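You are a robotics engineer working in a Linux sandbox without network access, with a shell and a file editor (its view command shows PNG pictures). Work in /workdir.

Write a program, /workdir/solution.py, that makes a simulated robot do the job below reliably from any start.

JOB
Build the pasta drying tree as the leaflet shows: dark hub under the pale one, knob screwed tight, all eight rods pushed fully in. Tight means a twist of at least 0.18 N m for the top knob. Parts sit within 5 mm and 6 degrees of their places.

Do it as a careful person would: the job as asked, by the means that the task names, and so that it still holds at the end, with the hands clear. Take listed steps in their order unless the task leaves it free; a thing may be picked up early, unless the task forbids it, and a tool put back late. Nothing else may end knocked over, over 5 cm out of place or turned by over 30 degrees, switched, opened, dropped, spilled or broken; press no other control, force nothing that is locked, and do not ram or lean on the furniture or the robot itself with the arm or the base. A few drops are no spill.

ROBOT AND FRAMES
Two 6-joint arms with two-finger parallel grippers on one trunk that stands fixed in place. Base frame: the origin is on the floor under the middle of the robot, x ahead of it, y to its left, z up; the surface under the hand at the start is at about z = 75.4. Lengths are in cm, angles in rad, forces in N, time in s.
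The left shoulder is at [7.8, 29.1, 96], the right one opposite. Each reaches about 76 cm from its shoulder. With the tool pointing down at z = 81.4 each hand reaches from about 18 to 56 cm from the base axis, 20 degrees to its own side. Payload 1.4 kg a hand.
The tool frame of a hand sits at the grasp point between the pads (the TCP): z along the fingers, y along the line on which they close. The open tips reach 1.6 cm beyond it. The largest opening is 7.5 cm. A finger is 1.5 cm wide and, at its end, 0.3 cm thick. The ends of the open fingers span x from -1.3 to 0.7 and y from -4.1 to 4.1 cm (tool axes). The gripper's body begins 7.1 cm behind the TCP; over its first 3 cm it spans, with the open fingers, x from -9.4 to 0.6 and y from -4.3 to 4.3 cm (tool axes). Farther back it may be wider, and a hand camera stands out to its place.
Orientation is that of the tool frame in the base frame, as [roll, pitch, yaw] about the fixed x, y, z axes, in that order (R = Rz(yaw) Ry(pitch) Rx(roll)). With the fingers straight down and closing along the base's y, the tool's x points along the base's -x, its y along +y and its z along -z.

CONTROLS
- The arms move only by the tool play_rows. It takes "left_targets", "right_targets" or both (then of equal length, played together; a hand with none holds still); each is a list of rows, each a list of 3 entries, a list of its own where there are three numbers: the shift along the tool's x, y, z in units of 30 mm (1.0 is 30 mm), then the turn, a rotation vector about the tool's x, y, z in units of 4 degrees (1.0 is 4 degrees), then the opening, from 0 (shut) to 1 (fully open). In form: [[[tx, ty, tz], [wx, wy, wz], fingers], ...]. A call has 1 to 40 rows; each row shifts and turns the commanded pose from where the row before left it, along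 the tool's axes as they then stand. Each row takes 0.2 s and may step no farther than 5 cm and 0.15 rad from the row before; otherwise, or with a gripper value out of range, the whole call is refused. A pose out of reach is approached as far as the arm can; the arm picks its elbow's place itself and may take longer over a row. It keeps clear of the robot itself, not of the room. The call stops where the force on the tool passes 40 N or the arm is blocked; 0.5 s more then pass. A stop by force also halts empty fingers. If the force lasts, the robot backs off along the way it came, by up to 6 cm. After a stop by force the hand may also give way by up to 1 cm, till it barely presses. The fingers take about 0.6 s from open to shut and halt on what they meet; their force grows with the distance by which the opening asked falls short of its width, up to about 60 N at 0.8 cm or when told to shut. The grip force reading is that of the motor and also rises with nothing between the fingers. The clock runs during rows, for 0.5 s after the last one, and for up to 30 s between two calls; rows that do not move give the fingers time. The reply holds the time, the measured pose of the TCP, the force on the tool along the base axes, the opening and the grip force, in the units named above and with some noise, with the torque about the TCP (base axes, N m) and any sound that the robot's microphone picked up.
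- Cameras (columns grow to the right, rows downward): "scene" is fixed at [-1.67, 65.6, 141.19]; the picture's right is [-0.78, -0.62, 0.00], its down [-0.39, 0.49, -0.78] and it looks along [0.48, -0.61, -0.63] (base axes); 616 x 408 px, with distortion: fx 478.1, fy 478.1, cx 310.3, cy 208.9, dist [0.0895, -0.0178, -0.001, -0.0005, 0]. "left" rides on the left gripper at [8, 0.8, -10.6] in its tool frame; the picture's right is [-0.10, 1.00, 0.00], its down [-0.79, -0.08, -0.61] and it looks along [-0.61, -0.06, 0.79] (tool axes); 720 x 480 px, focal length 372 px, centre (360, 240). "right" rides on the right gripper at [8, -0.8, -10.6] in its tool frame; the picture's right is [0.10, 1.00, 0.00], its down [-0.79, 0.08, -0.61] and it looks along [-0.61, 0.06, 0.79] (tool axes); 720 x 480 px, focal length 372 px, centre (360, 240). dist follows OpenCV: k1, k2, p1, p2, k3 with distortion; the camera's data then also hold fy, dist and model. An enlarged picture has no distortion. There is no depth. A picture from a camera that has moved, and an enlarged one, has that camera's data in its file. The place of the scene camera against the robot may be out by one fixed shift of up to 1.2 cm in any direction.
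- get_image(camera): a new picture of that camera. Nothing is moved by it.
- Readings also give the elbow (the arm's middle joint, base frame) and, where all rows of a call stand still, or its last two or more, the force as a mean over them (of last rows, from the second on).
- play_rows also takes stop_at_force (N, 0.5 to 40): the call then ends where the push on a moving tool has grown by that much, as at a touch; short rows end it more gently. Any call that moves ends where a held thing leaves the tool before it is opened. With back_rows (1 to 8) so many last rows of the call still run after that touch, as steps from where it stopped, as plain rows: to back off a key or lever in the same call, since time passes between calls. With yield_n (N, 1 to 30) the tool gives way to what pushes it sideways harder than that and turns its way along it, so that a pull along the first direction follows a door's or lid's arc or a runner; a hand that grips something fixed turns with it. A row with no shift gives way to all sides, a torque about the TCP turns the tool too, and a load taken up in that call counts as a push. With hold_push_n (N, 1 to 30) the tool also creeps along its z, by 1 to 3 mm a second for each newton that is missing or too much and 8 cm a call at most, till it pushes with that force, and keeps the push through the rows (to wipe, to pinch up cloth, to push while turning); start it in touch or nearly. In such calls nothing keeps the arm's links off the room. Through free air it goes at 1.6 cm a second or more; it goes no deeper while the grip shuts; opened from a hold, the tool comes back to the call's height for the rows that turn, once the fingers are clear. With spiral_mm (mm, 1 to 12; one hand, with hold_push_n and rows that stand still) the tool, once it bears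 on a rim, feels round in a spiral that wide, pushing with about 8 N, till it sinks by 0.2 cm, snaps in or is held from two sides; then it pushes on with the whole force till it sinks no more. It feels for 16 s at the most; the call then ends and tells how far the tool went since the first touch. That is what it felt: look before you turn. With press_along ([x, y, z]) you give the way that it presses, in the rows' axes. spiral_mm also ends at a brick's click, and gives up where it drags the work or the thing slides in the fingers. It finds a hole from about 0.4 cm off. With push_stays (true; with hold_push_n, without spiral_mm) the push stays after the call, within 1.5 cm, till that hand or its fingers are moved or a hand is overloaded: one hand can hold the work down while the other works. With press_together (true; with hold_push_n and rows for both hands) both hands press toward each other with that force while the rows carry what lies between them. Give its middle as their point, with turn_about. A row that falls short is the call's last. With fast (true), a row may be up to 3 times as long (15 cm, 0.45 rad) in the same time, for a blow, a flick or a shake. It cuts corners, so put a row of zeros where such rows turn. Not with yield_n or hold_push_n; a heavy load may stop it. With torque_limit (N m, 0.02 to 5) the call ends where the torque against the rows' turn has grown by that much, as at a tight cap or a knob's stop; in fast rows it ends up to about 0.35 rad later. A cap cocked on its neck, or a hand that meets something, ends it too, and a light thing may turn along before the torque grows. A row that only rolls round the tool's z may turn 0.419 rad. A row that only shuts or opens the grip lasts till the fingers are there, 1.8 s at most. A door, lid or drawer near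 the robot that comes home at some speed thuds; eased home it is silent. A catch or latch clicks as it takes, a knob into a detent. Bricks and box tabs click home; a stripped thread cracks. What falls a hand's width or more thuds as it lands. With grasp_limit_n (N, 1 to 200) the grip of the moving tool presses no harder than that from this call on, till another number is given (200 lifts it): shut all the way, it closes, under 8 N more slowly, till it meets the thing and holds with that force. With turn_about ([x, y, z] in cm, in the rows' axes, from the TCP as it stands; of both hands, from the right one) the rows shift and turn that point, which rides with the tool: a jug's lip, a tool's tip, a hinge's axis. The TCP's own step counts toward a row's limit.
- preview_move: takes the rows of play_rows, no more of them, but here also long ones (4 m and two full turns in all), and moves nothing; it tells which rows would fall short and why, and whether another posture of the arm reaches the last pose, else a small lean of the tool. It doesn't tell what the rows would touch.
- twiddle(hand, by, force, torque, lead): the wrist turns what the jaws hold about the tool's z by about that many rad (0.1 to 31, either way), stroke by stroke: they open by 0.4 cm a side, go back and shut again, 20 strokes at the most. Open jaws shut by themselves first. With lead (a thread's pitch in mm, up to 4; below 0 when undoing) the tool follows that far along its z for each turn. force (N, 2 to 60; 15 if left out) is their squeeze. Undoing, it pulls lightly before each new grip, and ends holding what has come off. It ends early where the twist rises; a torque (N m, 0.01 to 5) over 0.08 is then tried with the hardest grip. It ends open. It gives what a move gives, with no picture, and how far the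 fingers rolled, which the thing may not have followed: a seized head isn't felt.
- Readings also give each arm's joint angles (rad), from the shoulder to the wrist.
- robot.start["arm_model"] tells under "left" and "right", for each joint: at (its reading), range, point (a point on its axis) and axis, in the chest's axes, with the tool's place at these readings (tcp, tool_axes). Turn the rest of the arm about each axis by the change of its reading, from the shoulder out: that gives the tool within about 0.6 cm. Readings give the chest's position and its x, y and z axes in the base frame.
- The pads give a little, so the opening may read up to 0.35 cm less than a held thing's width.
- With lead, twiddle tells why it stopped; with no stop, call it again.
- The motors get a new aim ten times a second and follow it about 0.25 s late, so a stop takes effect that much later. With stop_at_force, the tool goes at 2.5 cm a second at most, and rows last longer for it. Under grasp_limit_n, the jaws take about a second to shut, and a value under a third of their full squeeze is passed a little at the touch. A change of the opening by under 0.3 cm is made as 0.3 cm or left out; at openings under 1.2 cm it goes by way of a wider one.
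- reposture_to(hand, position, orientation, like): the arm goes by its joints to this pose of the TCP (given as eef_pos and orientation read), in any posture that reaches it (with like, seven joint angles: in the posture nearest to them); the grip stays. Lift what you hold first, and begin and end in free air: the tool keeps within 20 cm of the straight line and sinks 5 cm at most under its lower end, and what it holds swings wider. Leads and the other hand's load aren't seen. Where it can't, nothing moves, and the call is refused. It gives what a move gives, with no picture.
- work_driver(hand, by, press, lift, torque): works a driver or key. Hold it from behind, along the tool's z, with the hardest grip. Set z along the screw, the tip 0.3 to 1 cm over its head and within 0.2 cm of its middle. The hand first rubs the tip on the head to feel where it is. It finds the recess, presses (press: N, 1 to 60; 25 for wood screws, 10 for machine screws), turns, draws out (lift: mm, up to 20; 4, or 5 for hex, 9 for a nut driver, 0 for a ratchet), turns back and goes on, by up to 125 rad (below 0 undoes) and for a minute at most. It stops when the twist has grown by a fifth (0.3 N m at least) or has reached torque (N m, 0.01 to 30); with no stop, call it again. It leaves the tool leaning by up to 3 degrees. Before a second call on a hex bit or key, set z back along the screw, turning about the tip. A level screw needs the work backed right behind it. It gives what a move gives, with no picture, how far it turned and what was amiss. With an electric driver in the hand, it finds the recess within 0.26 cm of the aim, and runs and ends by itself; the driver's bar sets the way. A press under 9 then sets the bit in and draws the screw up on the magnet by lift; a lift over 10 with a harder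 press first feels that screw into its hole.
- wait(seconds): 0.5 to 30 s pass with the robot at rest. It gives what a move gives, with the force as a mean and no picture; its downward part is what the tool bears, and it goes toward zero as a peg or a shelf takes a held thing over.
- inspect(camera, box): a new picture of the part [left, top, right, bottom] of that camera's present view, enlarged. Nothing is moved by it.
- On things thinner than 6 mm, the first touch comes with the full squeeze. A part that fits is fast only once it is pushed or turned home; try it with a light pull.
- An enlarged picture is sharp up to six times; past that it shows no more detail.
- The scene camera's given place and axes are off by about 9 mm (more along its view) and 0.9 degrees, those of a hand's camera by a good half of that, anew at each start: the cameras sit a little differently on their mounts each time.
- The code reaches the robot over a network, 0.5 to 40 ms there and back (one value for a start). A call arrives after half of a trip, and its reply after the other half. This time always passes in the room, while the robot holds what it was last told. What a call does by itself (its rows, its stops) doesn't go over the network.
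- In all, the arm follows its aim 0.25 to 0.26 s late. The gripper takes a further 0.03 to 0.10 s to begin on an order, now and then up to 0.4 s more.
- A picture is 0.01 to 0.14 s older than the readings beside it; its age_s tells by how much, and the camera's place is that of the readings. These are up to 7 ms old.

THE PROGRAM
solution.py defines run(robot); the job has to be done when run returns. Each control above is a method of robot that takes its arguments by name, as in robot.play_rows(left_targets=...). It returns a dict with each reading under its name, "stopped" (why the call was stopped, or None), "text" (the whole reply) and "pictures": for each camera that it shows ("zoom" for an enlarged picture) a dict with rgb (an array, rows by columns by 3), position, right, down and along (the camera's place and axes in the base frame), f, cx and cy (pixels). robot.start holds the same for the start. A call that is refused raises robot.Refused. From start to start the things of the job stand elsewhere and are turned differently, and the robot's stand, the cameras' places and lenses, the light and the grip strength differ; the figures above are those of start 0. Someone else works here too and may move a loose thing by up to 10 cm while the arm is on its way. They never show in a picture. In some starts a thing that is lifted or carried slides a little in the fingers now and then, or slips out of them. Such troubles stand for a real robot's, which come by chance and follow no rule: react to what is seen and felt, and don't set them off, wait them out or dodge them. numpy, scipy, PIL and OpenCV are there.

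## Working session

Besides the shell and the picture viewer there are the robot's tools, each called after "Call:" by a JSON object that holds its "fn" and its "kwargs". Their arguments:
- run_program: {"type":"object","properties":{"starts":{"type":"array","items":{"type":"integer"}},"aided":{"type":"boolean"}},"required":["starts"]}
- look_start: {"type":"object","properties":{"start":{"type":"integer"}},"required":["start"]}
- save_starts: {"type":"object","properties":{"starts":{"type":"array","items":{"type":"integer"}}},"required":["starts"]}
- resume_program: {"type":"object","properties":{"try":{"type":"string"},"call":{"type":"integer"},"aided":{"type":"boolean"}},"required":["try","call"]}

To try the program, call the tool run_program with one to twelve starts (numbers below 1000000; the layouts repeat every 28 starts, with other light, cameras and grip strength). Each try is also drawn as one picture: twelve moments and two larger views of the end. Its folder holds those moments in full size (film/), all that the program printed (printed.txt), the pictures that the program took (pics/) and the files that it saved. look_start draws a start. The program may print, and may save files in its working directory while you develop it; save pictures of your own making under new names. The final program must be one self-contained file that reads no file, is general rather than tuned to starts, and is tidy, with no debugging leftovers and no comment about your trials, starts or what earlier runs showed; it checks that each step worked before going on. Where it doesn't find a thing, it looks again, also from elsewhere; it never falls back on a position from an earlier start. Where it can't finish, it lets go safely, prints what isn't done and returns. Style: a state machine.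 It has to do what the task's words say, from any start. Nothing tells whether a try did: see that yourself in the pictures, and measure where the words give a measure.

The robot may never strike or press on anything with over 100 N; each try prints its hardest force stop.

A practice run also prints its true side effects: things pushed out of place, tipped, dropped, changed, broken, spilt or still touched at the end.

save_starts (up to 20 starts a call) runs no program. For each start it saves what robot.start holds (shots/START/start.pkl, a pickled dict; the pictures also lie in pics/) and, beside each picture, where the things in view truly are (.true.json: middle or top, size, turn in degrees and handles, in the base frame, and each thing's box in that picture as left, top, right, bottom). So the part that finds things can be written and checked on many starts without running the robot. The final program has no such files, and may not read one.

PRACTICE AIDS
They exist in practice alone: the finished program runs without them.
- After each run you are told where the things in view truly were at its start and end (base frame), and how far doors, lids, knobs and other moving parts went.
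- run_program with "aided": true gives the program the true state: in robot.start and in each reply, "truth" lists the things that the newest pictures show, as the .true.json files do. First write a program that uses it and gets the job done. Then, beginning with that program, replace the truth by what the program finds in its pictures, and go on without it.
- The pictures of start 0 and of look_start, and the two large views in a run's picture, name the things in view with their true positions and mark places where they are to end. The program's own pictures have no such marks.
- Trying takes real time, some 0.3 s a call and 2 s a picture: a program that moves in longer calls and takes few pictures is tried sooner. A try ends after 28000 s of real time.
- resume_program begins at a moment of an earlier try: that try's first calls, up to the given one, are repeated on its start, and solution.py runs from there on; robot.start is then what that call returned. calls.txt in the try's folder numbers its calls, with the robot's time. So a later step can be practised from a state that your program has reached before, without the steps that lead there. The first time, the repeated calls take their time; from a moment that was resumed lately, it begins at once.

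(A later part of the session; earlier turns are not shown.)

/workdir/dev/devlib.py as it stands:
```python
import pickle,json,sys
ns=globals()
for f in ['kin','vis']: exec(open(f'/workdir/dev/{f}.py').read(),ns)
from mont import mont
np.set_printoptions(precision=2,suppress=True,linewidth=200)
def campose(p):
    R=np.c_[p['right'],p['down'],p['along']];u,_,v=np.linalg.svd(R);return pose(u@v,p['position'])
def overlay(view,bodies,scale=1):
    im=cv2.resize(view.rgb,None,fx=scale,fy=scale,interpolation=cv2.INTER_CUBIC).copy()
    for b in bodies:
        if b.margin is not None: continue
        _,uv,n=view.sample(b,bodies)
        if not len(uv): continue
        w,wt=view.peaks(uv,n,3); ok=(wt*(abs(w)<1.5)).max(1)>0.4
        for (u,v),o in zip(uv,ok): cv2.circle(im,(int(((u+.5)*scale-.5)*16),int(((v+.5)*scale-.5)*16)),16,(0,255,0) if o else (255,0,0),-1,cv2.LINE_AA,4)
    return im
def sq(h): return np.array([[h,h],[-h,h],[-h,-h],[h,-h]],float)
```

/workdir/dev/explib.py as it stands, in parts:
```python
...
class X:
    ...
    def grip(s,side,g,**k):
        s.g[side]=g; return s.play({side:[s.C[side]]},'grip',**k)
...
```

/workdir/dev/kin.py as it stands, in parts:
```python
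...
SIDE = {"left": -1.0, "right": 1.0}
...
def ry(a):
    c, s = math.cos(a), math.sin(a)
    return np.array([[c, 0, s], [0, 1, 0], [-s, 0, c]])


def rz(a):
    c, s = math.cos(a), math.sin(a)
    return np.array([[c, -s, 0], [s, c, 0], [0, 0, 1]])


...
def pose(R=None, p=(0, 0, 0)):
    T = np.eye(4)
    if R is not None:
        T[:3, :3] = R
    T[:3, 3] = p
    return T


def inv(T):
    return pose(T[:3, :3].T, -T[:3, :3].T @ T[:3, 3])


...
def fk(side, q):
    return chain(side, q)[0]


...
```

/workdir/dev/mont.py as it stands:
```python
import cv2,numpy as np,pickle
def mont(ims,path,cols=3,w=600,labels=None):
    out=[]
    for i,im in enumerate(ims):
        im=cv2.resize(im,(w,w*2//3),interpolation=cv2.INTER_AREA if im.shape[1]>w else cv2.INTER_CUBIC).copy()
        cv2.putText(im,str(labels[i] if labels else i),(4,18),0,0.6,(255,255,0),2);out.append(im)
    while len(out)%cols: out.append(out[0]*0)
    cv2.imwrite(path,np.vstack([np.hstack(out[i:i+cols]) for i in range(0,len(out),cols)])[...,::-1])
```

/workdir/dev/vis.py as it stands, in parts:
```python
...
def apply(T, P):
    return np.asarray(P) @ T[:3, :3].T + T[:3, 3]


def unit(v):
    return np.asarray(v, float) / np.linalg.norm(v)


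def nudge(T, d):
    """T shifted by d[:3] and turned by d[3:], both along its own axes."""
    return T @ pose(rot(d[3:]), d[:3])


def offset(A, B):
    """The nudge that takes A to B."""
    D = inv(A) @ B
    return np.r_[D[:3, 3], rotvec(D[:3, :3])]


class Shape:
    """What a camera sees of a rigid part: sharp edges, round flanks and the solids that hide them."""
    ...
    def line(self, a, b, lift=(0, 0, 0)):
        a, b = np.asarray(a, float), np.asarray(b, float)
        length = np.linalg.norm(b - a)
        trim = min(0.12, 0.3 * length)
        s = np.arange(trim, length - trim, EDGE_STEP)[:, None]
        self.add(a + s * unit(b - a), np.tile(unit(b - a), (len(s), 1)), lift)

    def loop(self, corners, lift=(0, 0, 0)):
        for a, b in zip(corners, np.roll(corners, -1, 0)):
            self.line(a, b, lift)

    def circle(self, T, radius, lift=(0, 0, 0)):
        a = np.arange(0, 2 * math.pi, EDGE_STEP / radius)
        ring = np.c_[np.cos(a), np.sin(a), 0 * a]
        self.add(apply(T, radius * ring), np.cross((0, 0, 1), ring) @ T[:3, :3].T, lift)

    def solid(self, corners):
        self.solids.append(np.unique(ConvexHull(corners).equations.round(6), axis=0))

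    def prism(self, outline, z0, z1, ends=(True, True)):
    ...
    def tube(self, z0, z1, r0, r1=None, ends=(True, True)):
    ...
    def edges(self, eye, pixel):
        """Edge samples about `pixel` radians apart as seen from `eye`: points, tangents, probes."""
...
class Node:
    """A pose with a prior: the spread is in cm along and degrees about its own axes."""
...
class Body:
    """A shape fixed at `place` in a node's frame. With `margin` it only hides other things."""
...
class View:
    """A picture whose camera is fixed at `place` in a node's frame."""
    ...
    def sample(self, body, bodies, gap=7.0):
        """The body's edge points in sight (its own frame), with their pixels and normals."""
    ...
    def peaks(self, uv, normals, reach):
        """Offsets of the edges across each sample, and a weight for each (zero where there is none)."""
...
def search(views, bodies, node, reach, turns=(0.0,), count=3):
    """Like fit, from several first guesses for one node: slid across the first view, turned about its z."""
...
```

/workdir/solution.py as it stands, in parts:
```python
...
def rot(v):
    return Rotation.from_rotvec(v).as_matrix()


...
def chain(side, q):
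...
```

View /tmp/a.png

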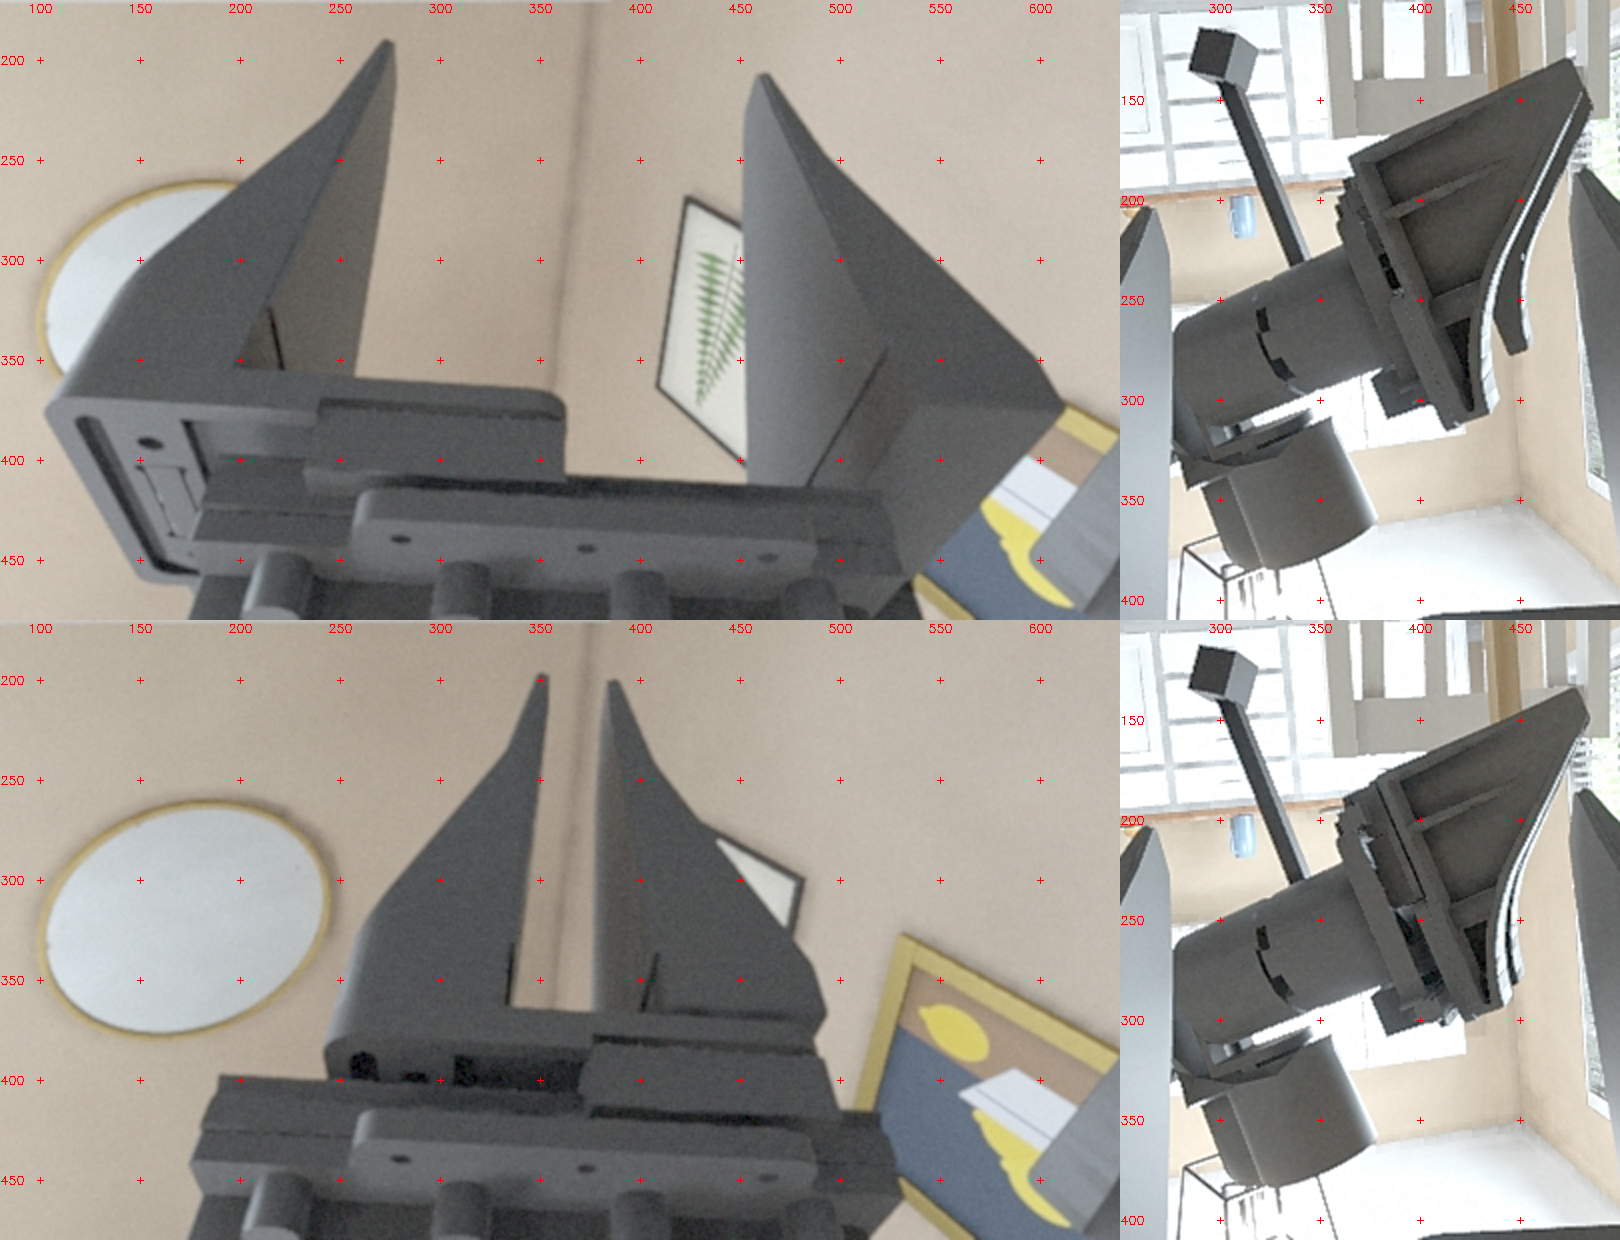

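```bash
cd /workdir; cat >> dev/devlib.py <<'E'
from scipy.spatial import cKDTree
def cam_mount(side):
    s=SIDE[side]
    along=unit([-.609,.0595*s,.791]);right=np.array([.0975*s,.995,0]);right=unit(right-along*(along@right))
    return pose(np.c_[right,np.cross(along,right),along],[7.96,-.77*s,-10.63])
def bundle(problems,D,keys,blurs=(4,3,2,1.5,1,1),h=0.01,verbose=True):
    """problems: list of (views, make(D)->bodies). Fits D[keys] and the nodes."""
    for blur in blurs:
        HH=np.eye(len(keys))/0.3**2;gg=np.zeros(len(keys));tot=cnt=0;e2=0
        for views,make in problems:
            B=make(D);fit(views,B,(blur,))
            alt=[make({**D,k:D[k]+h}) for k in keys]
            nodes=list({id(x.node):x.node for x in list(views)+B}.values());at={id(n):slice(6*i,6*i+6) for i,n in enumerate(nodes)};N=6*len(nodes)
            H=np.zeros((N+len(keys),)*2);g=np.zeros(N+len(keys))
            for n in nodes: H[at[id(n)],at[id(n)]]=n.info;g[at[id(n)]]=-n.info@offset(n.prior,n.T)
            for v in views:
                for bi,b in enumerate(B):
                    if b.margin is not None or b.node is v.node: continue
                    pts,uv,nr=v.sample(b,B)
                    if not len(pts): continue
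                    miss,weight=v.peaks(uv,nr,int(2.5*blur+2))
                    w=weight*np.exp(-.5*(miss/blur)**2);w/=w.sum(1,keepdims=True)+.25
                    world=apply(b.T,pts);P=apply(inv(v.T),world)
                    pull=(v.f/P[:,2:]*np.c_[nr,-(nr*P[:,:2]).sum(1)/P[:,2]])@v.T[:3,:3].T
                    J=np.zeros((len(pts),len(g)))
                    for node,sg in ((b.node,1),(v.node,-1)):
                        R,p=node.T[:3,:3],node.T[:3,3];J[:,at[id(node)]]+=sg*np.c_[pull@R,np.cross(world-p,pull)@R]
                    for ki,A in enumerate(alt):
                        a=A[bi]
                        if a.shape is b.shape and np.allclose(a.T,b.T): continue
                        p2,t2,_=a.shape.edges(apply(inv(a.T),v.T[:3,3]),0.3/v.f)
                        dist,ix=cKDTree(p2).query(pts);q=p2[ix];t=t2[ix];q=q+t*((pts-q)*t).sum(1,keepdims=True)
                        d=((apply(a.T,q)-world)*pull).sum(1)/h*(np.linalg.norm(q-pts,axis=1)<3*h)
                        p1,t1,_=b.shape.edges(apply(inv(b.T),v.T[:3,3]),0.3/v.f) if ki==-1 else (0,0,0)
                        J[:,N+ki]=d
                    H+=(J*w.sum(1,keepdims=True)).T@J/(1.5*blur)**2;g+=J.T@(w*miss).sum(1)/(1.5*blur)**2
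                    tot+=w.sum();cnt+=len(w);e2+=(w*miss**2).sum()
            S=np.linalg.solve(H[:N,:N],H[:N,N:])
            HH+=H[N:,N:]-H[:N,N:].T@S;gg+=g[N:]-S.T@g[:N]
        C=np.linalg.inv(HH);d=C@gg*1.3
        for k,x in zip(keys,d): D[k]+=float(x)
        if verbose: print(blur,'share %.2f rms %.2f'%(tot/cnt,(e2/tot)**.5),'maxstep %.3f'%abs(d).max())
    print({k:'%.3f+-%.3f'%(D[k],C[i,i]**.5) for i,k in enumerate(keys)})
    return D
E
cat > /tmp/t.py <<'E'
import sys;sys.path.insert(0,'/workdir/dev')
from devlib import *
M=cam_mount('right')
def ray(u,v): return M[:3,:3]@[(u-359.5)/372.2,(v-239.5)/372.2,1]
for n,a,b,sg in [('tip',(273.5,190),(351.5,197.5),-1),('k1',(243.5,228.5),(333.5,235),-1),('k2',(145,308.5),(266,316),-1),('c',(111,369),(246.5,378.5),-1),('tip',(462,207),(386.5,200.5),1),('k1',(493,246),(407,242.5),1),('k2',(597.5,350),(486,341),1),('c',(611.5,373),(493,366),1),('slot',(215.5,323),(336,331),-1),('slot',(523,343),(408,336),1)]:
    A=np.c_[ray(*a),-ray(*b)];t=np.linalg.lstsq(A,[0,sg*3.17,0],rcond=None)[0];P=M[:3,3]+t[0]*ray(*a);print(n,P-[0,sg*3.745,0])
E
python3 /tmp/t.py
```

```text
tip [0.03 0.25 2.5 ]
k1 [-0.11 -0.34 -0.03]
k2 [-0.03 -1.95 -3.96]
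c [-0.38 -2.11 -5.54]
tip [0.01 0.55 2.44]
k1 [-0.02  1.15 -0.04]
k2 [-0.09  2.9  -4.34]
c [-0.04  2.86 -5.09]
slot [-0.09 -0.04 -4.24]
slot [ 0.01  0.73 -4.34]
```

```bash
cd /workdir; cat > dev/f0.py <<'E'
import sys;sys.path.insert(0,'/workdir/dev')
from devlib import *
D=dict(x=.65,tz=1.6,ty=.3,y1=.75,z1=-.9,y2=2.4,z2=-4.9,y3=2.5,z3=-6.1,b0=-.8,bz0=1.3,b1=-3.4,bz1=-2.6,b2=-5.5,bz2=-4.6,iy=0.0,by1=0.,by2=0.)
import functools
@functools.lru_cache(200)
def finger(items,sg):
    D=dict(items);s=Shape();x=D['x'];m=np.array([1,sg,1]);lift=(1,0,0)
    out=np.array([[x,0,D['tz']],[x,D['ty'],D['tz']],[x,D['y1'],D['z1']],[x,D['y2'],D['z2']]])*m
    for a,b in zip(out[:-1],out[1:]): s.line(a,b)
    back=np.array([[D['b0'],0,D['bz0']],[D['b1'],D['by1'],D['bz1']],[D['b2'],D['by2'],D['bz2']]])*m
    for a,b in zip(back[:-1],back[1:]): s.line(a,b)
    s.line(np.array([x,0,1.0])*m,np.array([x,D['iy'],-4.8])*m)
    return s
def make(node,gap):
    return lambda D:[Body(finger(tuple(D.items()),sg),node,pose(p=(0,sg*gap/2,0))) for sg in (1,-1)]
if __name__=='__main__':
  W=Node(np.eye(4));probs=[]
  def add(p,side,gap,n=None):
    new=n is None
    n=n or Node(cam_mount(side),.5,.4);v=View(p,n);mk=make(W,gap)
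    if new:
        best=None
        for dz in (-.7,0,.7):
            n.T=n.prior@pose(p=(0,0,dz));s=search([v],mk(D),n,50)
            if best is None or s>best[0]: best=(s,n.T)
        n.T=best[1]
    probs.append(([v],mk));return n
  for i in range(28):
    s=pickle.load(open(f'/workdir/shots/{i}/start.pkl','rb'))
    for side in SIDE: add(s['pictures'][side],side,7.49)
  L=pickle.load(open('/workdir/runs/006_start18/log.pkl','rb'))['log']
  n=add(L[34],'right',7.49);v=View(L[37],n)
  keys=['ty','y1','z1','y2','b0','b1','b2','by1','iy']
  bundle(probs,D,keys,(3,2,2,1.5,1,1,1))
  o=np.array([np.r_[p[0][0].node.T[:3,3]-p[0][0].node.prior[:3,3],np.degrees(offset(p[0][0].node.prior,p[0][0].node.T)[3:])] for p in probs])
  print(o.mean(0),o.std(0),o[-1]);print([round(sum(b.found for b in B)/sum(b.sought for b in B),2) for v,mk in probs for B in [mk(D)] if fit(v,B,(1,))])
  ims=[overlay(v[0],mk(D),2)[300:900,150:1350] for v,mk in [probs[0],probs[7],probs[-1],([v],make(W,1.15))]]
  cv2.imwrite('/tmp/a.jpg',np.vstack([np.hstack(ims[:2]),np.hstack(ims[2:])])[::1,::1,::-1])
E
time python3 dev/f0.py
```

```text
3 share 0.75 rms 2.20 maxstep 0.631
2 share 0.74 rms 1.25 maxstep 0.201
2 share 0.74 rms 1.26 maxstep 0.065
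1.5 share 0.73 rms 0.94 maxstep 0.064
1 share 0.69 rms 0.64 maxstep 0.104
1 share 0.72 rms 0.63 maxstep 0.160
1 share 0.76 rms 0.51 maxstep 0.134
{'ty': '0.276+-0.007', 'y1': '0.743+-0.011', 'z1': '-1.037+-0.032', 'y2': '2.350+-0.009', 'b0': '-0.931+-0.021', 'b1': '-4.493+-0.068', 'b2': '-4.934+-0.030', 'by1': '0.227+-0.016', 'iy': '0.320+-0.005'}
[ 0.02 -0.03  0.16  0.12  0.07  0.12] [0.53 0.28 0.5  0.18 0.21 0.25] [ 0.57 -0.28 -0.81  0.18 -0.33 -0.08]
[np.float32(0.93), np.float32(0.91), np.float32(0.91), np.float32(0.92), np.float32(0.92), np.float32(0.9), np.float32(0.92), np.float32(0.92), np.float32(0.93), np.float32(0.91), np.float32(0.94), np.float32(0.94), np.float32(0.91), np.float32(0.93), np.float32(0.92), np.float32(0.88), np.float32(0.93), np.float32(0.92), np.float32(0.91), np.float32(0.92), np.float32(0.93), np.float32(0.93), np.float32(0.91), np.float32(0.93), np.float32(0.91), np.float32(0.92), np.float32(0.91), np.float32(0.92), np.float32(0.93), np.float32(0.9), np.float32(0.91), np.float32(0.91), np.float32(0.9), np.float32(0.9), np.float32(0.91), np.float32(0.94), np.float32(0.9), np.float32(0.9), np.float32(0.92), np.float32(0.83), np.float32(0.91), np.float32(0.94), np.float32(0.87), np.float32(0.92), np.float32(0.91), np.float32(0.91), np.float32(0.91), np.float32(0.94), np.float32(0.86), np.float32(0.89), np.float32(0.93), np.float32(0.9), np.float32(0.92), np.float32(0.9), np.float32(0.9), np.float32(0.93), np.float32(0.92)]
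real	0m13.830s
user	0m13.278s
sys	0m0.661s
```

View /tmp/a.jpg

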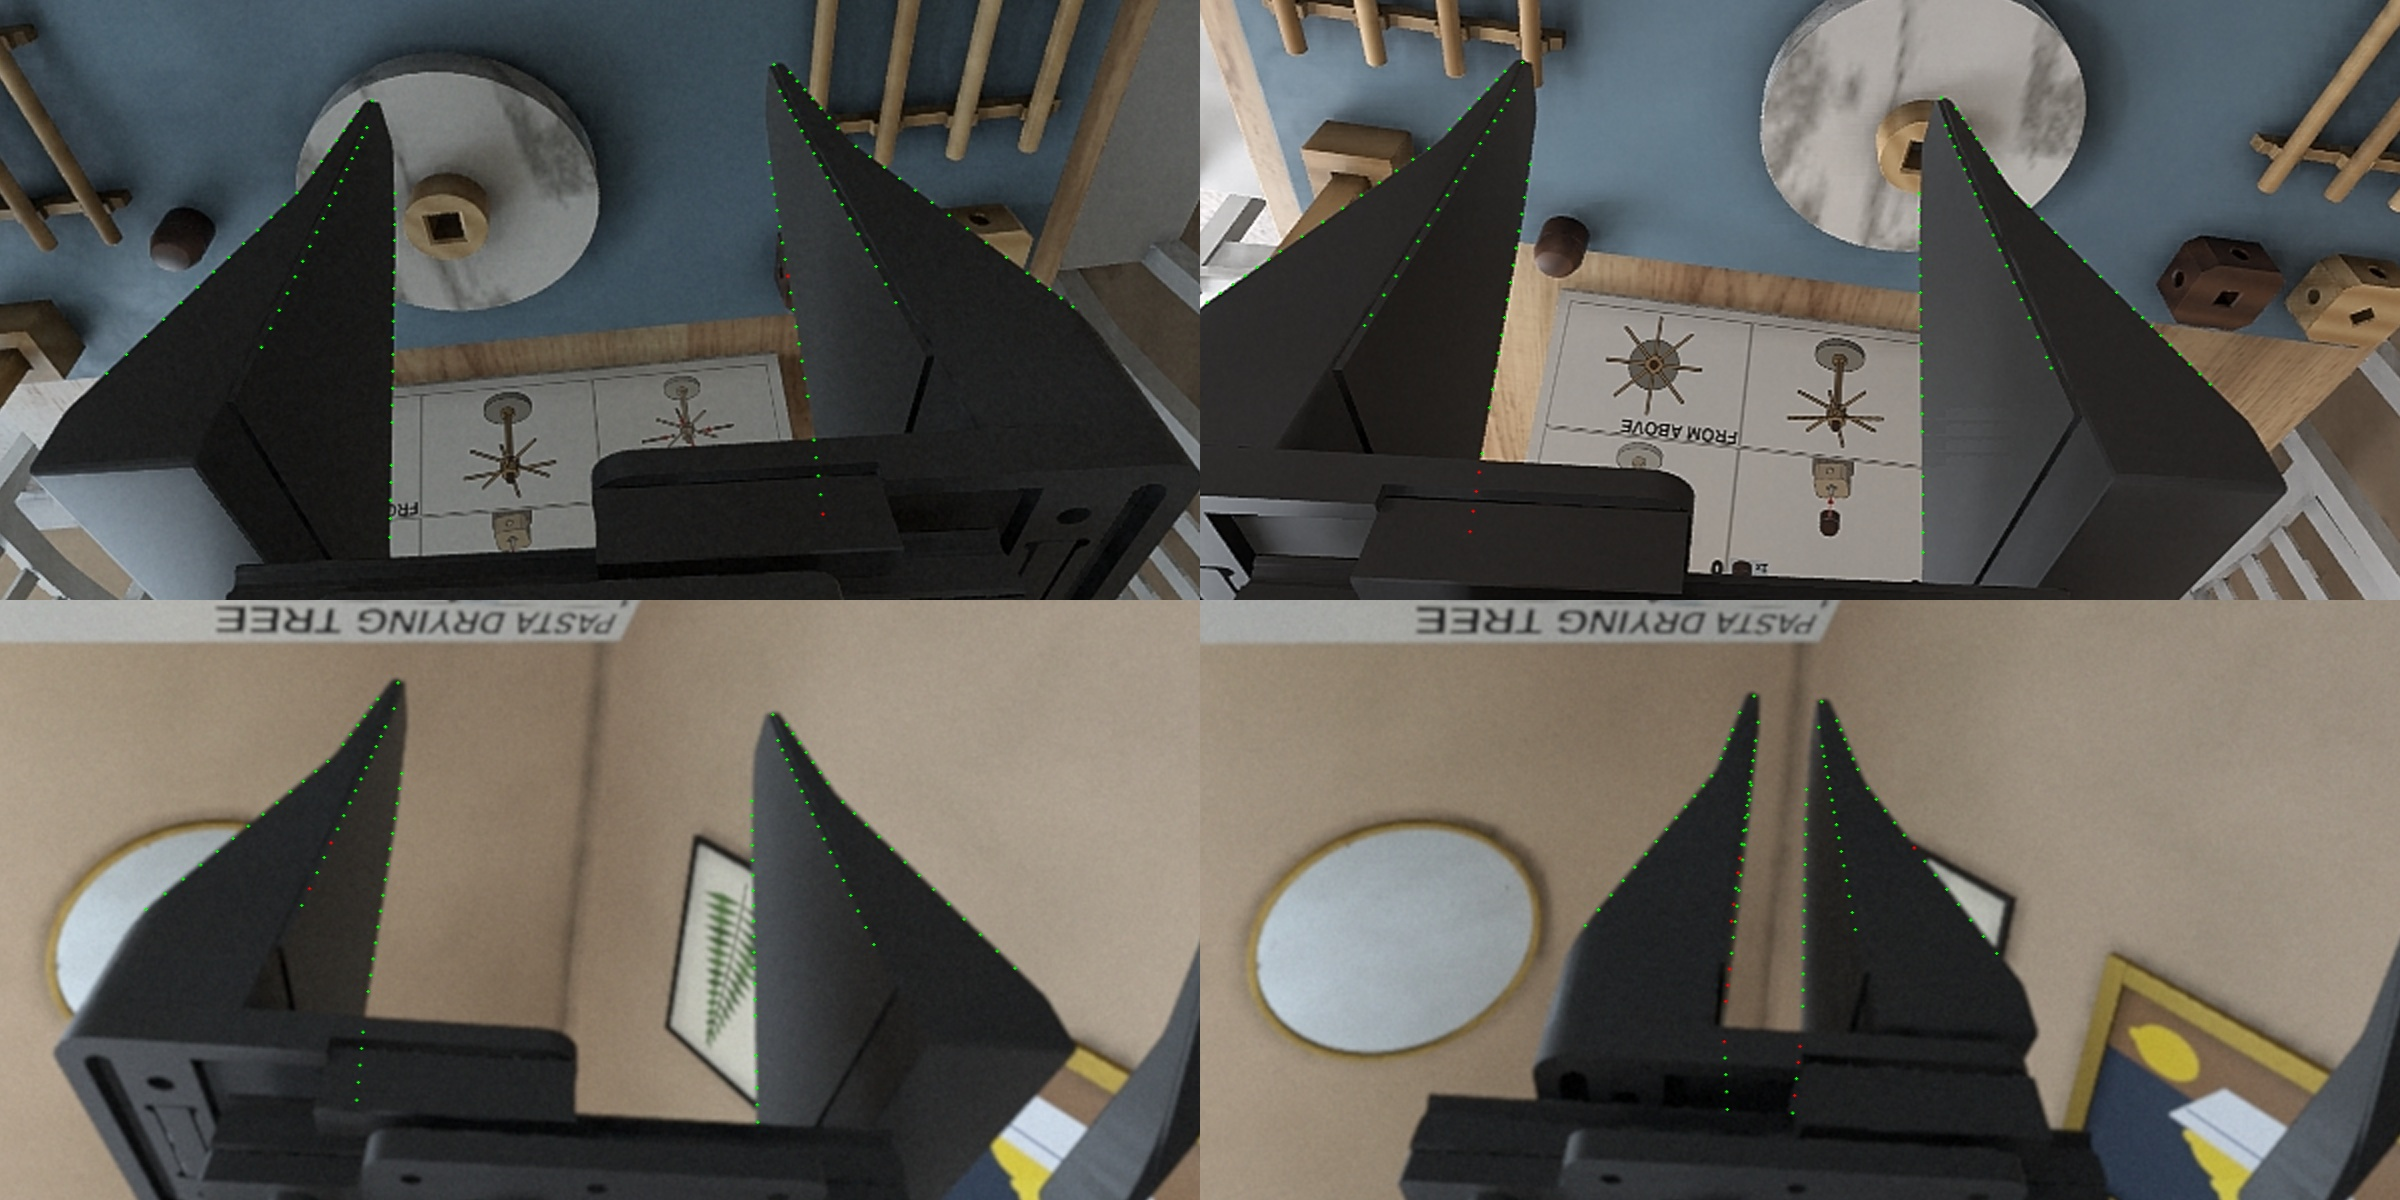

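```bash
cd /workdir; cat > dev/grip.py <<'E'
import functools

FINGER_OUTLINE = np.array([[0.65, 0, 1.6], [0.65, 0.276, 1.6], [0.65, 0.743, -1.04], [0.65, 2.35, -4.9]])


def box(x0, x1, y0, y1, z0, z1):
    return np.array([[x, y, z] for x in (x0, x1) for y in (y0, y1) for z in (z0, z1)], float)


def finger_blocks(gap):
    """Convex blocks that make up both fingers and their slides, in the tool's frame."""
    cuts = [(1.6, -0.8, 0.0, 0.28), (-1.04, -3.1, 0.1, 0.75), (-4.9, -6.6, 0.3, 2.4), (-5.5, -9.4, 0.3, 2.6)]
    rings = [box(back, 0.65, inner + gap / 2, outer + gap / 2, z, z) for z, back, inner, outer in cuts]
    blocks = [np.vstack(rings[i:i + 2]) * (1, s, 1) for s in (1, -1) for i in range(3)]
    return blocks + [box(-9.4, 0.65, -2.6 - gap / 2, 2.6 + gap / 2, -7.2, -5.5), box(-9.4, 0.65, -4.4, 4.4, -10.1, -7.1)]


@functools.lru_cache(64)
def hand_shape(gap):
    shape = Shape()
    for block in finger_blocks(gap):
        shape.solid(block)
    return shape


def finger_edges(gap):
    shape = Shape()
    for s in (1, -1):
        outline = (FINGER_OUTLINE + (0, gap / 2, 0)) * (1, s, 1)
        for a, b in zip(outline, outline[1:]):
            shape.line(a, b)
        if gap > 5:
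            shape.line((-0.93, s * gap / 2, 1.3), (-4.49, s * (gap / 2 + 0.227), -2.6))
    return shape
E
cat >> dev/devlib.py <<'E'
exec(open('/workdir/dev/grip.py').read(),ns)
def mount_fit(p,side,gap=7.49):
    n=Node(cam_mount(side),.5,.3);v=View(p,n);B=[Body(finger_edges(gap),Node(np.eye(4)))];best=None
    for dz in (-.7,0,.7):
        n.T=n.prior@pose(p=(0,0,dz));s=search([v],B,n,50)
        if best is None or s>best[0]: best=(s,n.T)
    return best[1]
def multi(views,B,n,reach=50,turns=(-4,0,4),tries=((0,0,0),)):
    best=None;T0=n.T
    for t in tries:
        n.T=T0@pose(p=t);s=search(views,B,n,reach,turns)-.25*sum(b.sought for b in B)
        if best is None or s>best[0]: best=(s,n.T)
    n.T=best[1];return fit(views,B,(1.5,1))
E
cat > dev/w1.py <<'E'
import sys;sys.path.insert(0,'/workdir/dev')
from devlib import *
import functools
D=dict(hc=0.8,hh=0.72,hi=.62,hr=0.65,hw=2.8,ht=1.4,br=8.8,bh=2.2,cr=2.3,ch=4.7,sh=1.1,si=.92,pw=.9,p1=21.7,p2=27.3,sw=0.6,st=0.25,bl=2.5,bz=3.,rl=7.9,rr=.5,rz=78.1,bx=16,by=38,ro=5.5,rh=1.0,rw=.4,re=8.3)
def cached(keys):
    def deco(f):
        g=functools.lru_cache(100)(lambda vals,*a:f(dict(zip(keys,vals)),*a))
        return lambda D,*a:g(tuple(D[k] for k in keys),*a)
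    return deco
@cached(['hc','hh','hi','hr','hw','ht'])
def hub(D,a):
    s=Shape();h=D['hw'];c=h-D['hc'];t=D['ht']
    s.prism(np.array([[h,c],[c,h],[-c,h],[-h,c],[-h,-c],[-c,-h],[c,-h],[h,-c]]),-1.4,t)
    s.loop(np.c_[sq(D['hh']),[t]*4]@rz(a).T)
    for k in range(4): s.circle(pose(rz(k*np.pi/2))@pose(ry(np.pi/2),(h,0,0)),D['hr'])
    return s
@cached(['br','bh','cr','ch','sh','si'])
def base(D):
    s=Shape();s.tube(0,D['bh'],D['br']);s.tube(D['bh'],D['ch'],D['cr']);s.loop(np.c_[sq(D['sh']),[D['ch']]*4]);return s
@cached(['pw','p1','p2','sw','st'])
def post(D):
    s=Shape();s.prism(sq(D['pw']),0,D['p1']);s.prism(sq(D['sw']),D['p1'],D['p2'],(False,True));s.tube(D['p2'],28.45,D['st'],ends=(False,False));return s
@cached(['bl','bz'])
def stand(D):
    s=Shape();s.prism(sq(D['bl']),0,D['bz']);return s
@cached(['rl','rr'])
def rod(D):
    s=Shape();s.tube(-D['rl'],D['rl'],D['rr']);return s
@cached(['bx','by'])
def board(D):
    s=Shape();s.prism(sq(1)*(D['bx'],D['by']),-1.2,0,(False,True));return s
W=Node(np.eye(4))
def world(D,bx,by,node=W):
    B=[Body(hub(D,0),node,pose(p=(bx+9,by+23,78))),Body(hub(D,np.pi/4),node,pose(p=(bx+9,by+32.5,78))),Body(base(D),node,pose(p=(bx,by,76.6))),Body(post(D),node,pose(p=(bx+9,by-32,76.6))),Body(stand(D),node,pose(p=(bx+9,by-32,76.6))),Body(board(D),node,pose(p=(bx-1,by,76.6)))]
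    for sg in (1,-1):
        for k in range(4): B.append(Body(rod(D),node,pose(ry(np.pi/2),(bx-7,by+sg*(21.5+4.2*k),D['rz']))))
    return B
if __name__=='__main__':
  L=pickle.load(open('/workdir/runs/006_start18/log.pkl','rb'))['log']
  M={'left':mount_fit(L[0],'left'),'right':mount_fit(L[1],'right')}
  print([offset(cam_mount(s),M[s]) for s in M])
  probs=[];ids=[]
  for i,p in enumerate(L[:32]):
    if p['zoom'] is not None: probs[-1][0].append(View(p,n,M[p['cam']]));continue
    T=fk(p['cam'],p['q'][p['cam']]);n=Node(T,1.0,4);v=View(p,n,M[p['cam']])
    probs.append(([v],lambda D,n=n:world(D,43,3)+[Body(hand_shape(7.5),n,margin=.15)]));ids.append(i)
  for rnd in range(3):
    for vs,mk in probs:
        n=vs[0].node;n.T=n.prior;multi(vs[:1],mk(D),n)
    bundle(probs,D,['hc','hh','hr','br','bh','cr','ch','sh','p1','p2','sw','st','bl','bz','rr','rl','bx','by'],(8,5,4,3,2,1.5,1),verbose=False)
  for (vs,mk),i in zip(probs,ids):
    n=vs[0].node;B=mk(D);s=fit(vs,B,(1,));d=offset(n.prior,n.T);print(i,L[i]['cam'],'%.2f'%(s/sum(b.sought for b in B)),n.T[:3,3]-n.prior[:3,3],d[:3],np.degrees(d[3:]),np.diag(n.cov)[:3]**.5)
  pickle.dump((D,[p[0][0].node.T for p in probs]),open('/tmp/w1.pkl','wb'))
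  k=[0,(4,1),(8,1),10,(15,1),(17,1),(21,1),(25,1),(27,1)];ims=[]
  for x in k:
    i,j=x if isinstance(x,tuple) else (x,0);vs,mk=probs[ids.index(i)];ims.append(overlay(vs[j],mk(D)))
  mont(ims,'/tmp/a.jpg',labels=k,w=640)
E
time python3 dev/w1.py
```

```text
[array([-0.41, -0.05,  0.87, -0.  , -0.  , -0.  ]), array([-0.3 ,  0.02, -1.1 ,  0.  , -0.  , -0.  ])]
{'hc': '0.786+-0.003', 'hh': '0.633+-0.005', 'hr': '0.615+-0.004', 'br': '8.790+-0.007', 'bh': '2.603+-0.010', 'cr': '2.391+-0.002', 'ch': '4.671+-0.010', 'sh': '1.125+-0.003', 'p1': '22.065+-0.103', 'p2': '27.615+-0.112', 'sw': '0.600+-0.003', 'st': '0.248+-0.008', 'bl': '2.488+-0.004', 'bz': '2.955+-0.008', 'rr': '0.503+-0.002', 'rl': '7.866+-0.010', 'bx': '15.850+-0.006', 'by': '37.924+-0.006'}
{'hc': '0.786+-0.003', 'hh': '0.631+-0.005', 'hr': '0.615+-0.004', 'br': '8.790+-0.007', 'bh': '2.610+-0.009', 'cr': '2.391+-0.002', 'ch': '4.679+-0.010', 'sh': '1.125+-0.003', 'p1': '21.687+-0.101', 'p2': '27.272+-0.110', 'sw': '0.601+-0.003', 'st': '0.275+-0.007', 'bl': '2.488+-0.004', 'bz': '2.957+-0.008', 'rr': '0.503+-0.002', 'rl': '7.869+-0.010', 'bx': '15.851+-0.006', 'by': '37.924+-0.006'}
{'hc': '0.786+-0.003', 'hh': '0.632+-0.005', 'hr': '0.615+-0.004', 'br': '8.793+-0.007', 'bh': '2.608+-0.009', 'cr': '2.392+-0.002', 'ch': '4.676+-0.010', 'sh': '1.124+-0.003', 'p1': '21.742+-0.103', 'p2': '27.311+-0.113', 'sw': '0.602+-0.003', 'st': '0.273+-0.008', 'bl': '2.488+-0.004', 'bz': '2.956+-0.008', 'rr': '0.503+-0.002', 'rl': '7.869+-0.010', 'bx': '15.853+-0.006', 'by': '37.924+-0.006'}
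0 left 0.90 [0.37 0.7  0.06] [-0.37  0.7  -0.05] [-1.16  3.04  4.65] [0.05 0.04 0.03]
1 right 0.87 [-0.2   0.27  0.2 ] [ 0.2   0.27 -0.2 ] [-1.47  0.11  0.61] [0.05 0.04 0.03]
2 left 0.89 [-0.22  0.01 -0.06] [0.22 0.01 0.02] [0.63 3.77 4.56] [0.05 0.04 0.03]
3 left 0.88 [-0.26  0.08 -0.58] [0.51 0.08 0.37] [0.48 3.85 4.56] [0.02 0.02 0.02]
4 left 0.89 [-0.11  0.58 -0.06] [0.12 0.58 0.04] [0.57 3.58 4.65] [0.   0.01 0.01]
6 left 0.74 [-0.17  0.05 -0.09] [0.18 0.05 0.06] [1.04 3.56 4.44] [0.   0.01 0.01]
8 left 0.85 [ 0.05 -0.3  -0.29] [-0.09 -0.23  0.34] [2.32 2.65 3.73] [0.01 0.01 0.01]
10 left 0.92 [0.34 0.16 0.27] [-0.29  0.16 -0.32] [1.18 2.65 4.47] [0.06 0.03 0.03]
11 left 0.92 [-0.12 -0.05  0.15] [ 0.12  0.04 -0.15] [-1.26  3.15  4.78] [0.03 0.03 0.03]
12 left 0.91 [ 0.31 -0.33 -0.28] [-0.39  0.03  0.36] [3.56 1.5  4.  ] [0.03 0.04 0.03]
13 left 0.88 [ 0.66  1.19 -0.24] [0.18 1.35 0.21] [0.2  3.27 4.63] [0.02 0.01 0.02]
15 left 0.91 [ 0.54  1.26 -0.72] [0.59 1.35 0.49] [0.17 4.09 4.92] [0.01 0.01 0.01]
17 left 0.93 [ 0.5   0.69 -0.56] [0.79 0.61 0.18] [2.6  2.23 2.91] [0.01 0.01 0.01]
19 left 0.70 [ 0.46  0.79 -0.6 ] [-0.1   0.8   0.74] [-6.88  3.19 -2.54] [0.01 0.01 0.01]
21 right 0.93 [-0.33  0.14  0.39] [ 0.18  0.14 -0.48] [-1.59 -1.42  0.55] [0.02 0.01 0.02]
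23 right 0.79 [-0.28 -0.18  0.43] [-0.   -0.13 -0.53] [-1.34 -0.65  0.79] [0.01 0.01 0.01]
25 right 0.85 [-0.92  0.09  0.35] [-0.01  0.1  -0.99] [-1.68 -1.59  0.15] [0.24 0.08 0.12]
27 right 0.84 [-0.68 -0.48  0.7 ] [-0.3  -0.15 -1.04] [-2.24 -2.08 -0.82] [0.24 0.06 0.08]
29 right 0.87 [-0.81  0.28  0.02] [ 0.53 -0.01 -0.67] [-1.45 -0.32  0.73] [0.13 0.07 0.04]
31 right 0.88 [0.15 0.19 0.12] [-0.13  0.19 -0.15] [-1.79 -1.71  0.55] [0.06 0.03 0.03]
real	1m8.127s
user	1m8.032s
sys	0m0.256s
```

View /tmp/a.jpg

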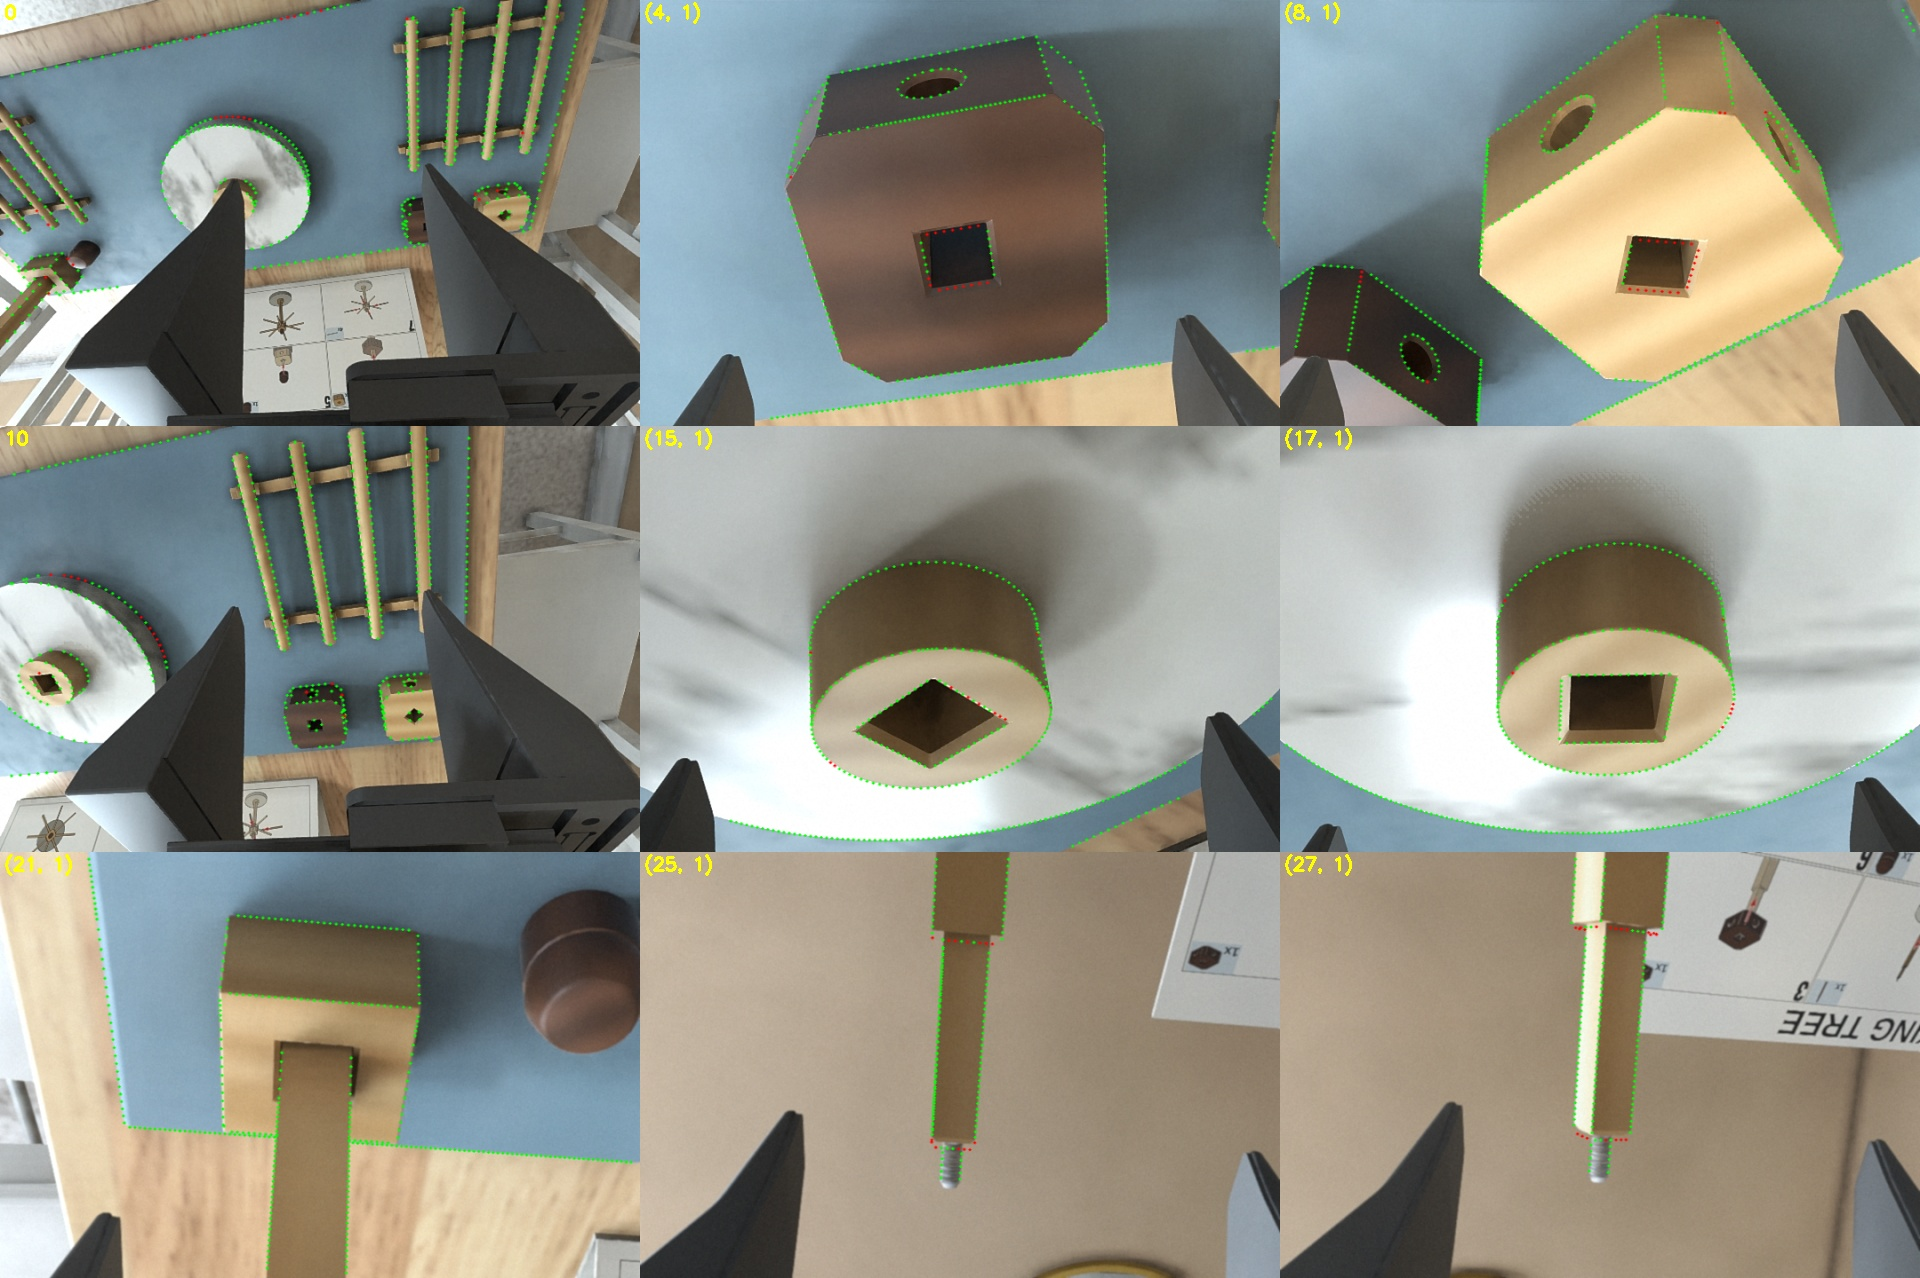

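```bash
cd /workdir
cat > /tmp/t.py <<'E'
import sys;sys.path.insert(0,'/workdir/dev')
from devlib import *
from scipy.optimize import least_squares
L=pickle.load(open('/workdir/runs/006_start18/log.pkl','rb'))['log'][:32]
D,Ts=pickle.load(open('/tmp/w1.pkl','rb'))
L=[(i,p) for i,p in enumerate(L) if p['zoom'] is None]
data=[(i,p['q']['left'],T) for (i,p),T in zip(L,Ts) if p['cam']=='left' and i!=19]
def grav(side,q):
    T,P,A=chain(side,q)
    m=[(2,1.4,(P[1]+P[2])/2),(3,1.0,(P[2]+P[3])/2),(4,.45,P[3]*.3+P[4]*.7),(5,.4,P[4]+3*T[:3,2]),(6,.7,P[4]+9*T[:3,2])]
    return np.array([sum(mm*np.cross(c-P[j],[0,0,-9.8])@A[j]/100 for k,mm,c in m if k>j) for j in range(6)])
for name,sel in [('joints',range(6)),('joints+toolrot',list(range(6))+[9,10,11]),('j+tool',range(12)),('j+tool+flex',range(18)),('all',range(24))]:
    sel=list(sel)
    def res(x,show=False):
        v=np.zeros(24);v[sel]=x;o=[]
        for i,q,T in data:
            P=pose(rot(v[21:24]),0*v[18:21]);P[:3,3]=np.array([6,30,96])-P[:3,:3]@[6,30,96]+v[18:21]
            d=offset(P@nudge(fk('left',q+v[:6]+v[12:18]*grav('left',q)),v[6:12]),T);o.append(np.r_[d[:3],np.degrees(d[3:])])
        o=np.array(o)
        if show: return o
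        return np.r_[(o*[1,1,1,.4,.4,.4]).ravel(),x*.01]
    r=least_squares(res,np.zeros(len(sel)));o=res(r.x,True);v=np.zeros(24);v[sel]=r.x
    print(name,'rms',np.sqrt((o**2).mean(0)),'\n  j',np.degrees(v[:6]),'tool',v[6:9],np.degrees(v[9:12]),'flex',np.degrees(v[12:18]),'base',v[18:21],np.degrees(v[21:]))
    if name=='j+tool+flex': print(o)
E
python3 /tmp/t.py
```

```text
joints rms [0.38 0.47 0.3  0.26 0.44 0.17] 
  j [-0.32  2.8  -3.64  4.17 -0.51 -4.87] tool [0. 0. 0.] [0. 0. 0.] flex [0. 0. 0. 0. 0. 0.] base [0. 0. 0.] [0. 0. 0.]
joints+toolrot rms [0.36 0.47 0.25 0.39 0.37 0.23] 
  j [-0.32  2.26 -2.86  3.3  -0.32 -4.01] tool [0. 0. 0.] [0.35 0.75 0.82] flex [0. 0. 0. 0. 0. 0.] base [0. 0. 0.] [0. 0. 0.]
j+tool rms [0.27 0.48 0.25 0.27 0.36 0.18] 
  j [-0.29  2.12 -1.63  2.66 -0.38 -5.21] tool [-0.47  0.02 -0.39] [ 0.23  0.36 -0.37] flex [0. 0. 0. 0. 0. 0.] base [0. 0. 0.] [0. 0. 0.]
j+tool+flex rms [0.21 0.47 0.12 0.23 0.33 0.12] 
  j [-0.38  4.03 -7.28  3.85 -0.79 -5.77] tool [-0.51  0.03 -0.04] [-0.16 -0.17 -0.79] flex [ 0.   -0.19  0.88  0.67  3.52  0.  ] base [0. 0. 0.] [0. 0. 0.]
[[-0.14  0.18  0.04 -0.16 -0.54  0.05]
 [-0.   -0.44 -0.16 -0.08  0.22 -0.04]
 [-0.   -0.38 -0.07 -0.16 -0.26 -0.05]
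 [-0.14  0.03 -0.05  0.14  0.48  0.02]
 [-0.12 -0.37 -0.02  0.09  0.66 -0.1 ]
 [-0.36 -0.39  0.11  0.15  0.28 -0.1 ]
 [ 0.05 -0.23 -0.07  0.3  -0.07 -0.1 ]
 [ 0.39 -0.53 -0.01  0.21 -0.12  0.23]
 [-0.17 -0.06  0.31  0.08 -0.17 -0.  ]
 [ 0.01  0.88  0.01 -0.43 -0.27  0.04]
 [ 0.09  0.86  0.03 -0.36 -0.08  0.21]
 [ 0.4   0.46 -0.11  0.22 -0.13 -0.16]]
all rms [0.06 0.1  0.06 0.16 0.18 0.1 ] 
  j [-0.26  0.3  -2.81  3.06 -0.39 -5.49] tool [-0.11  0.02  0.11] [ 0.11 -0.22 -0.33] flex [-0.   -0.02  0.71  0.68  1.54 -0.  ] base [ 1.56 -0.52  0.03] [-0.15 -0.51  0.31]
```

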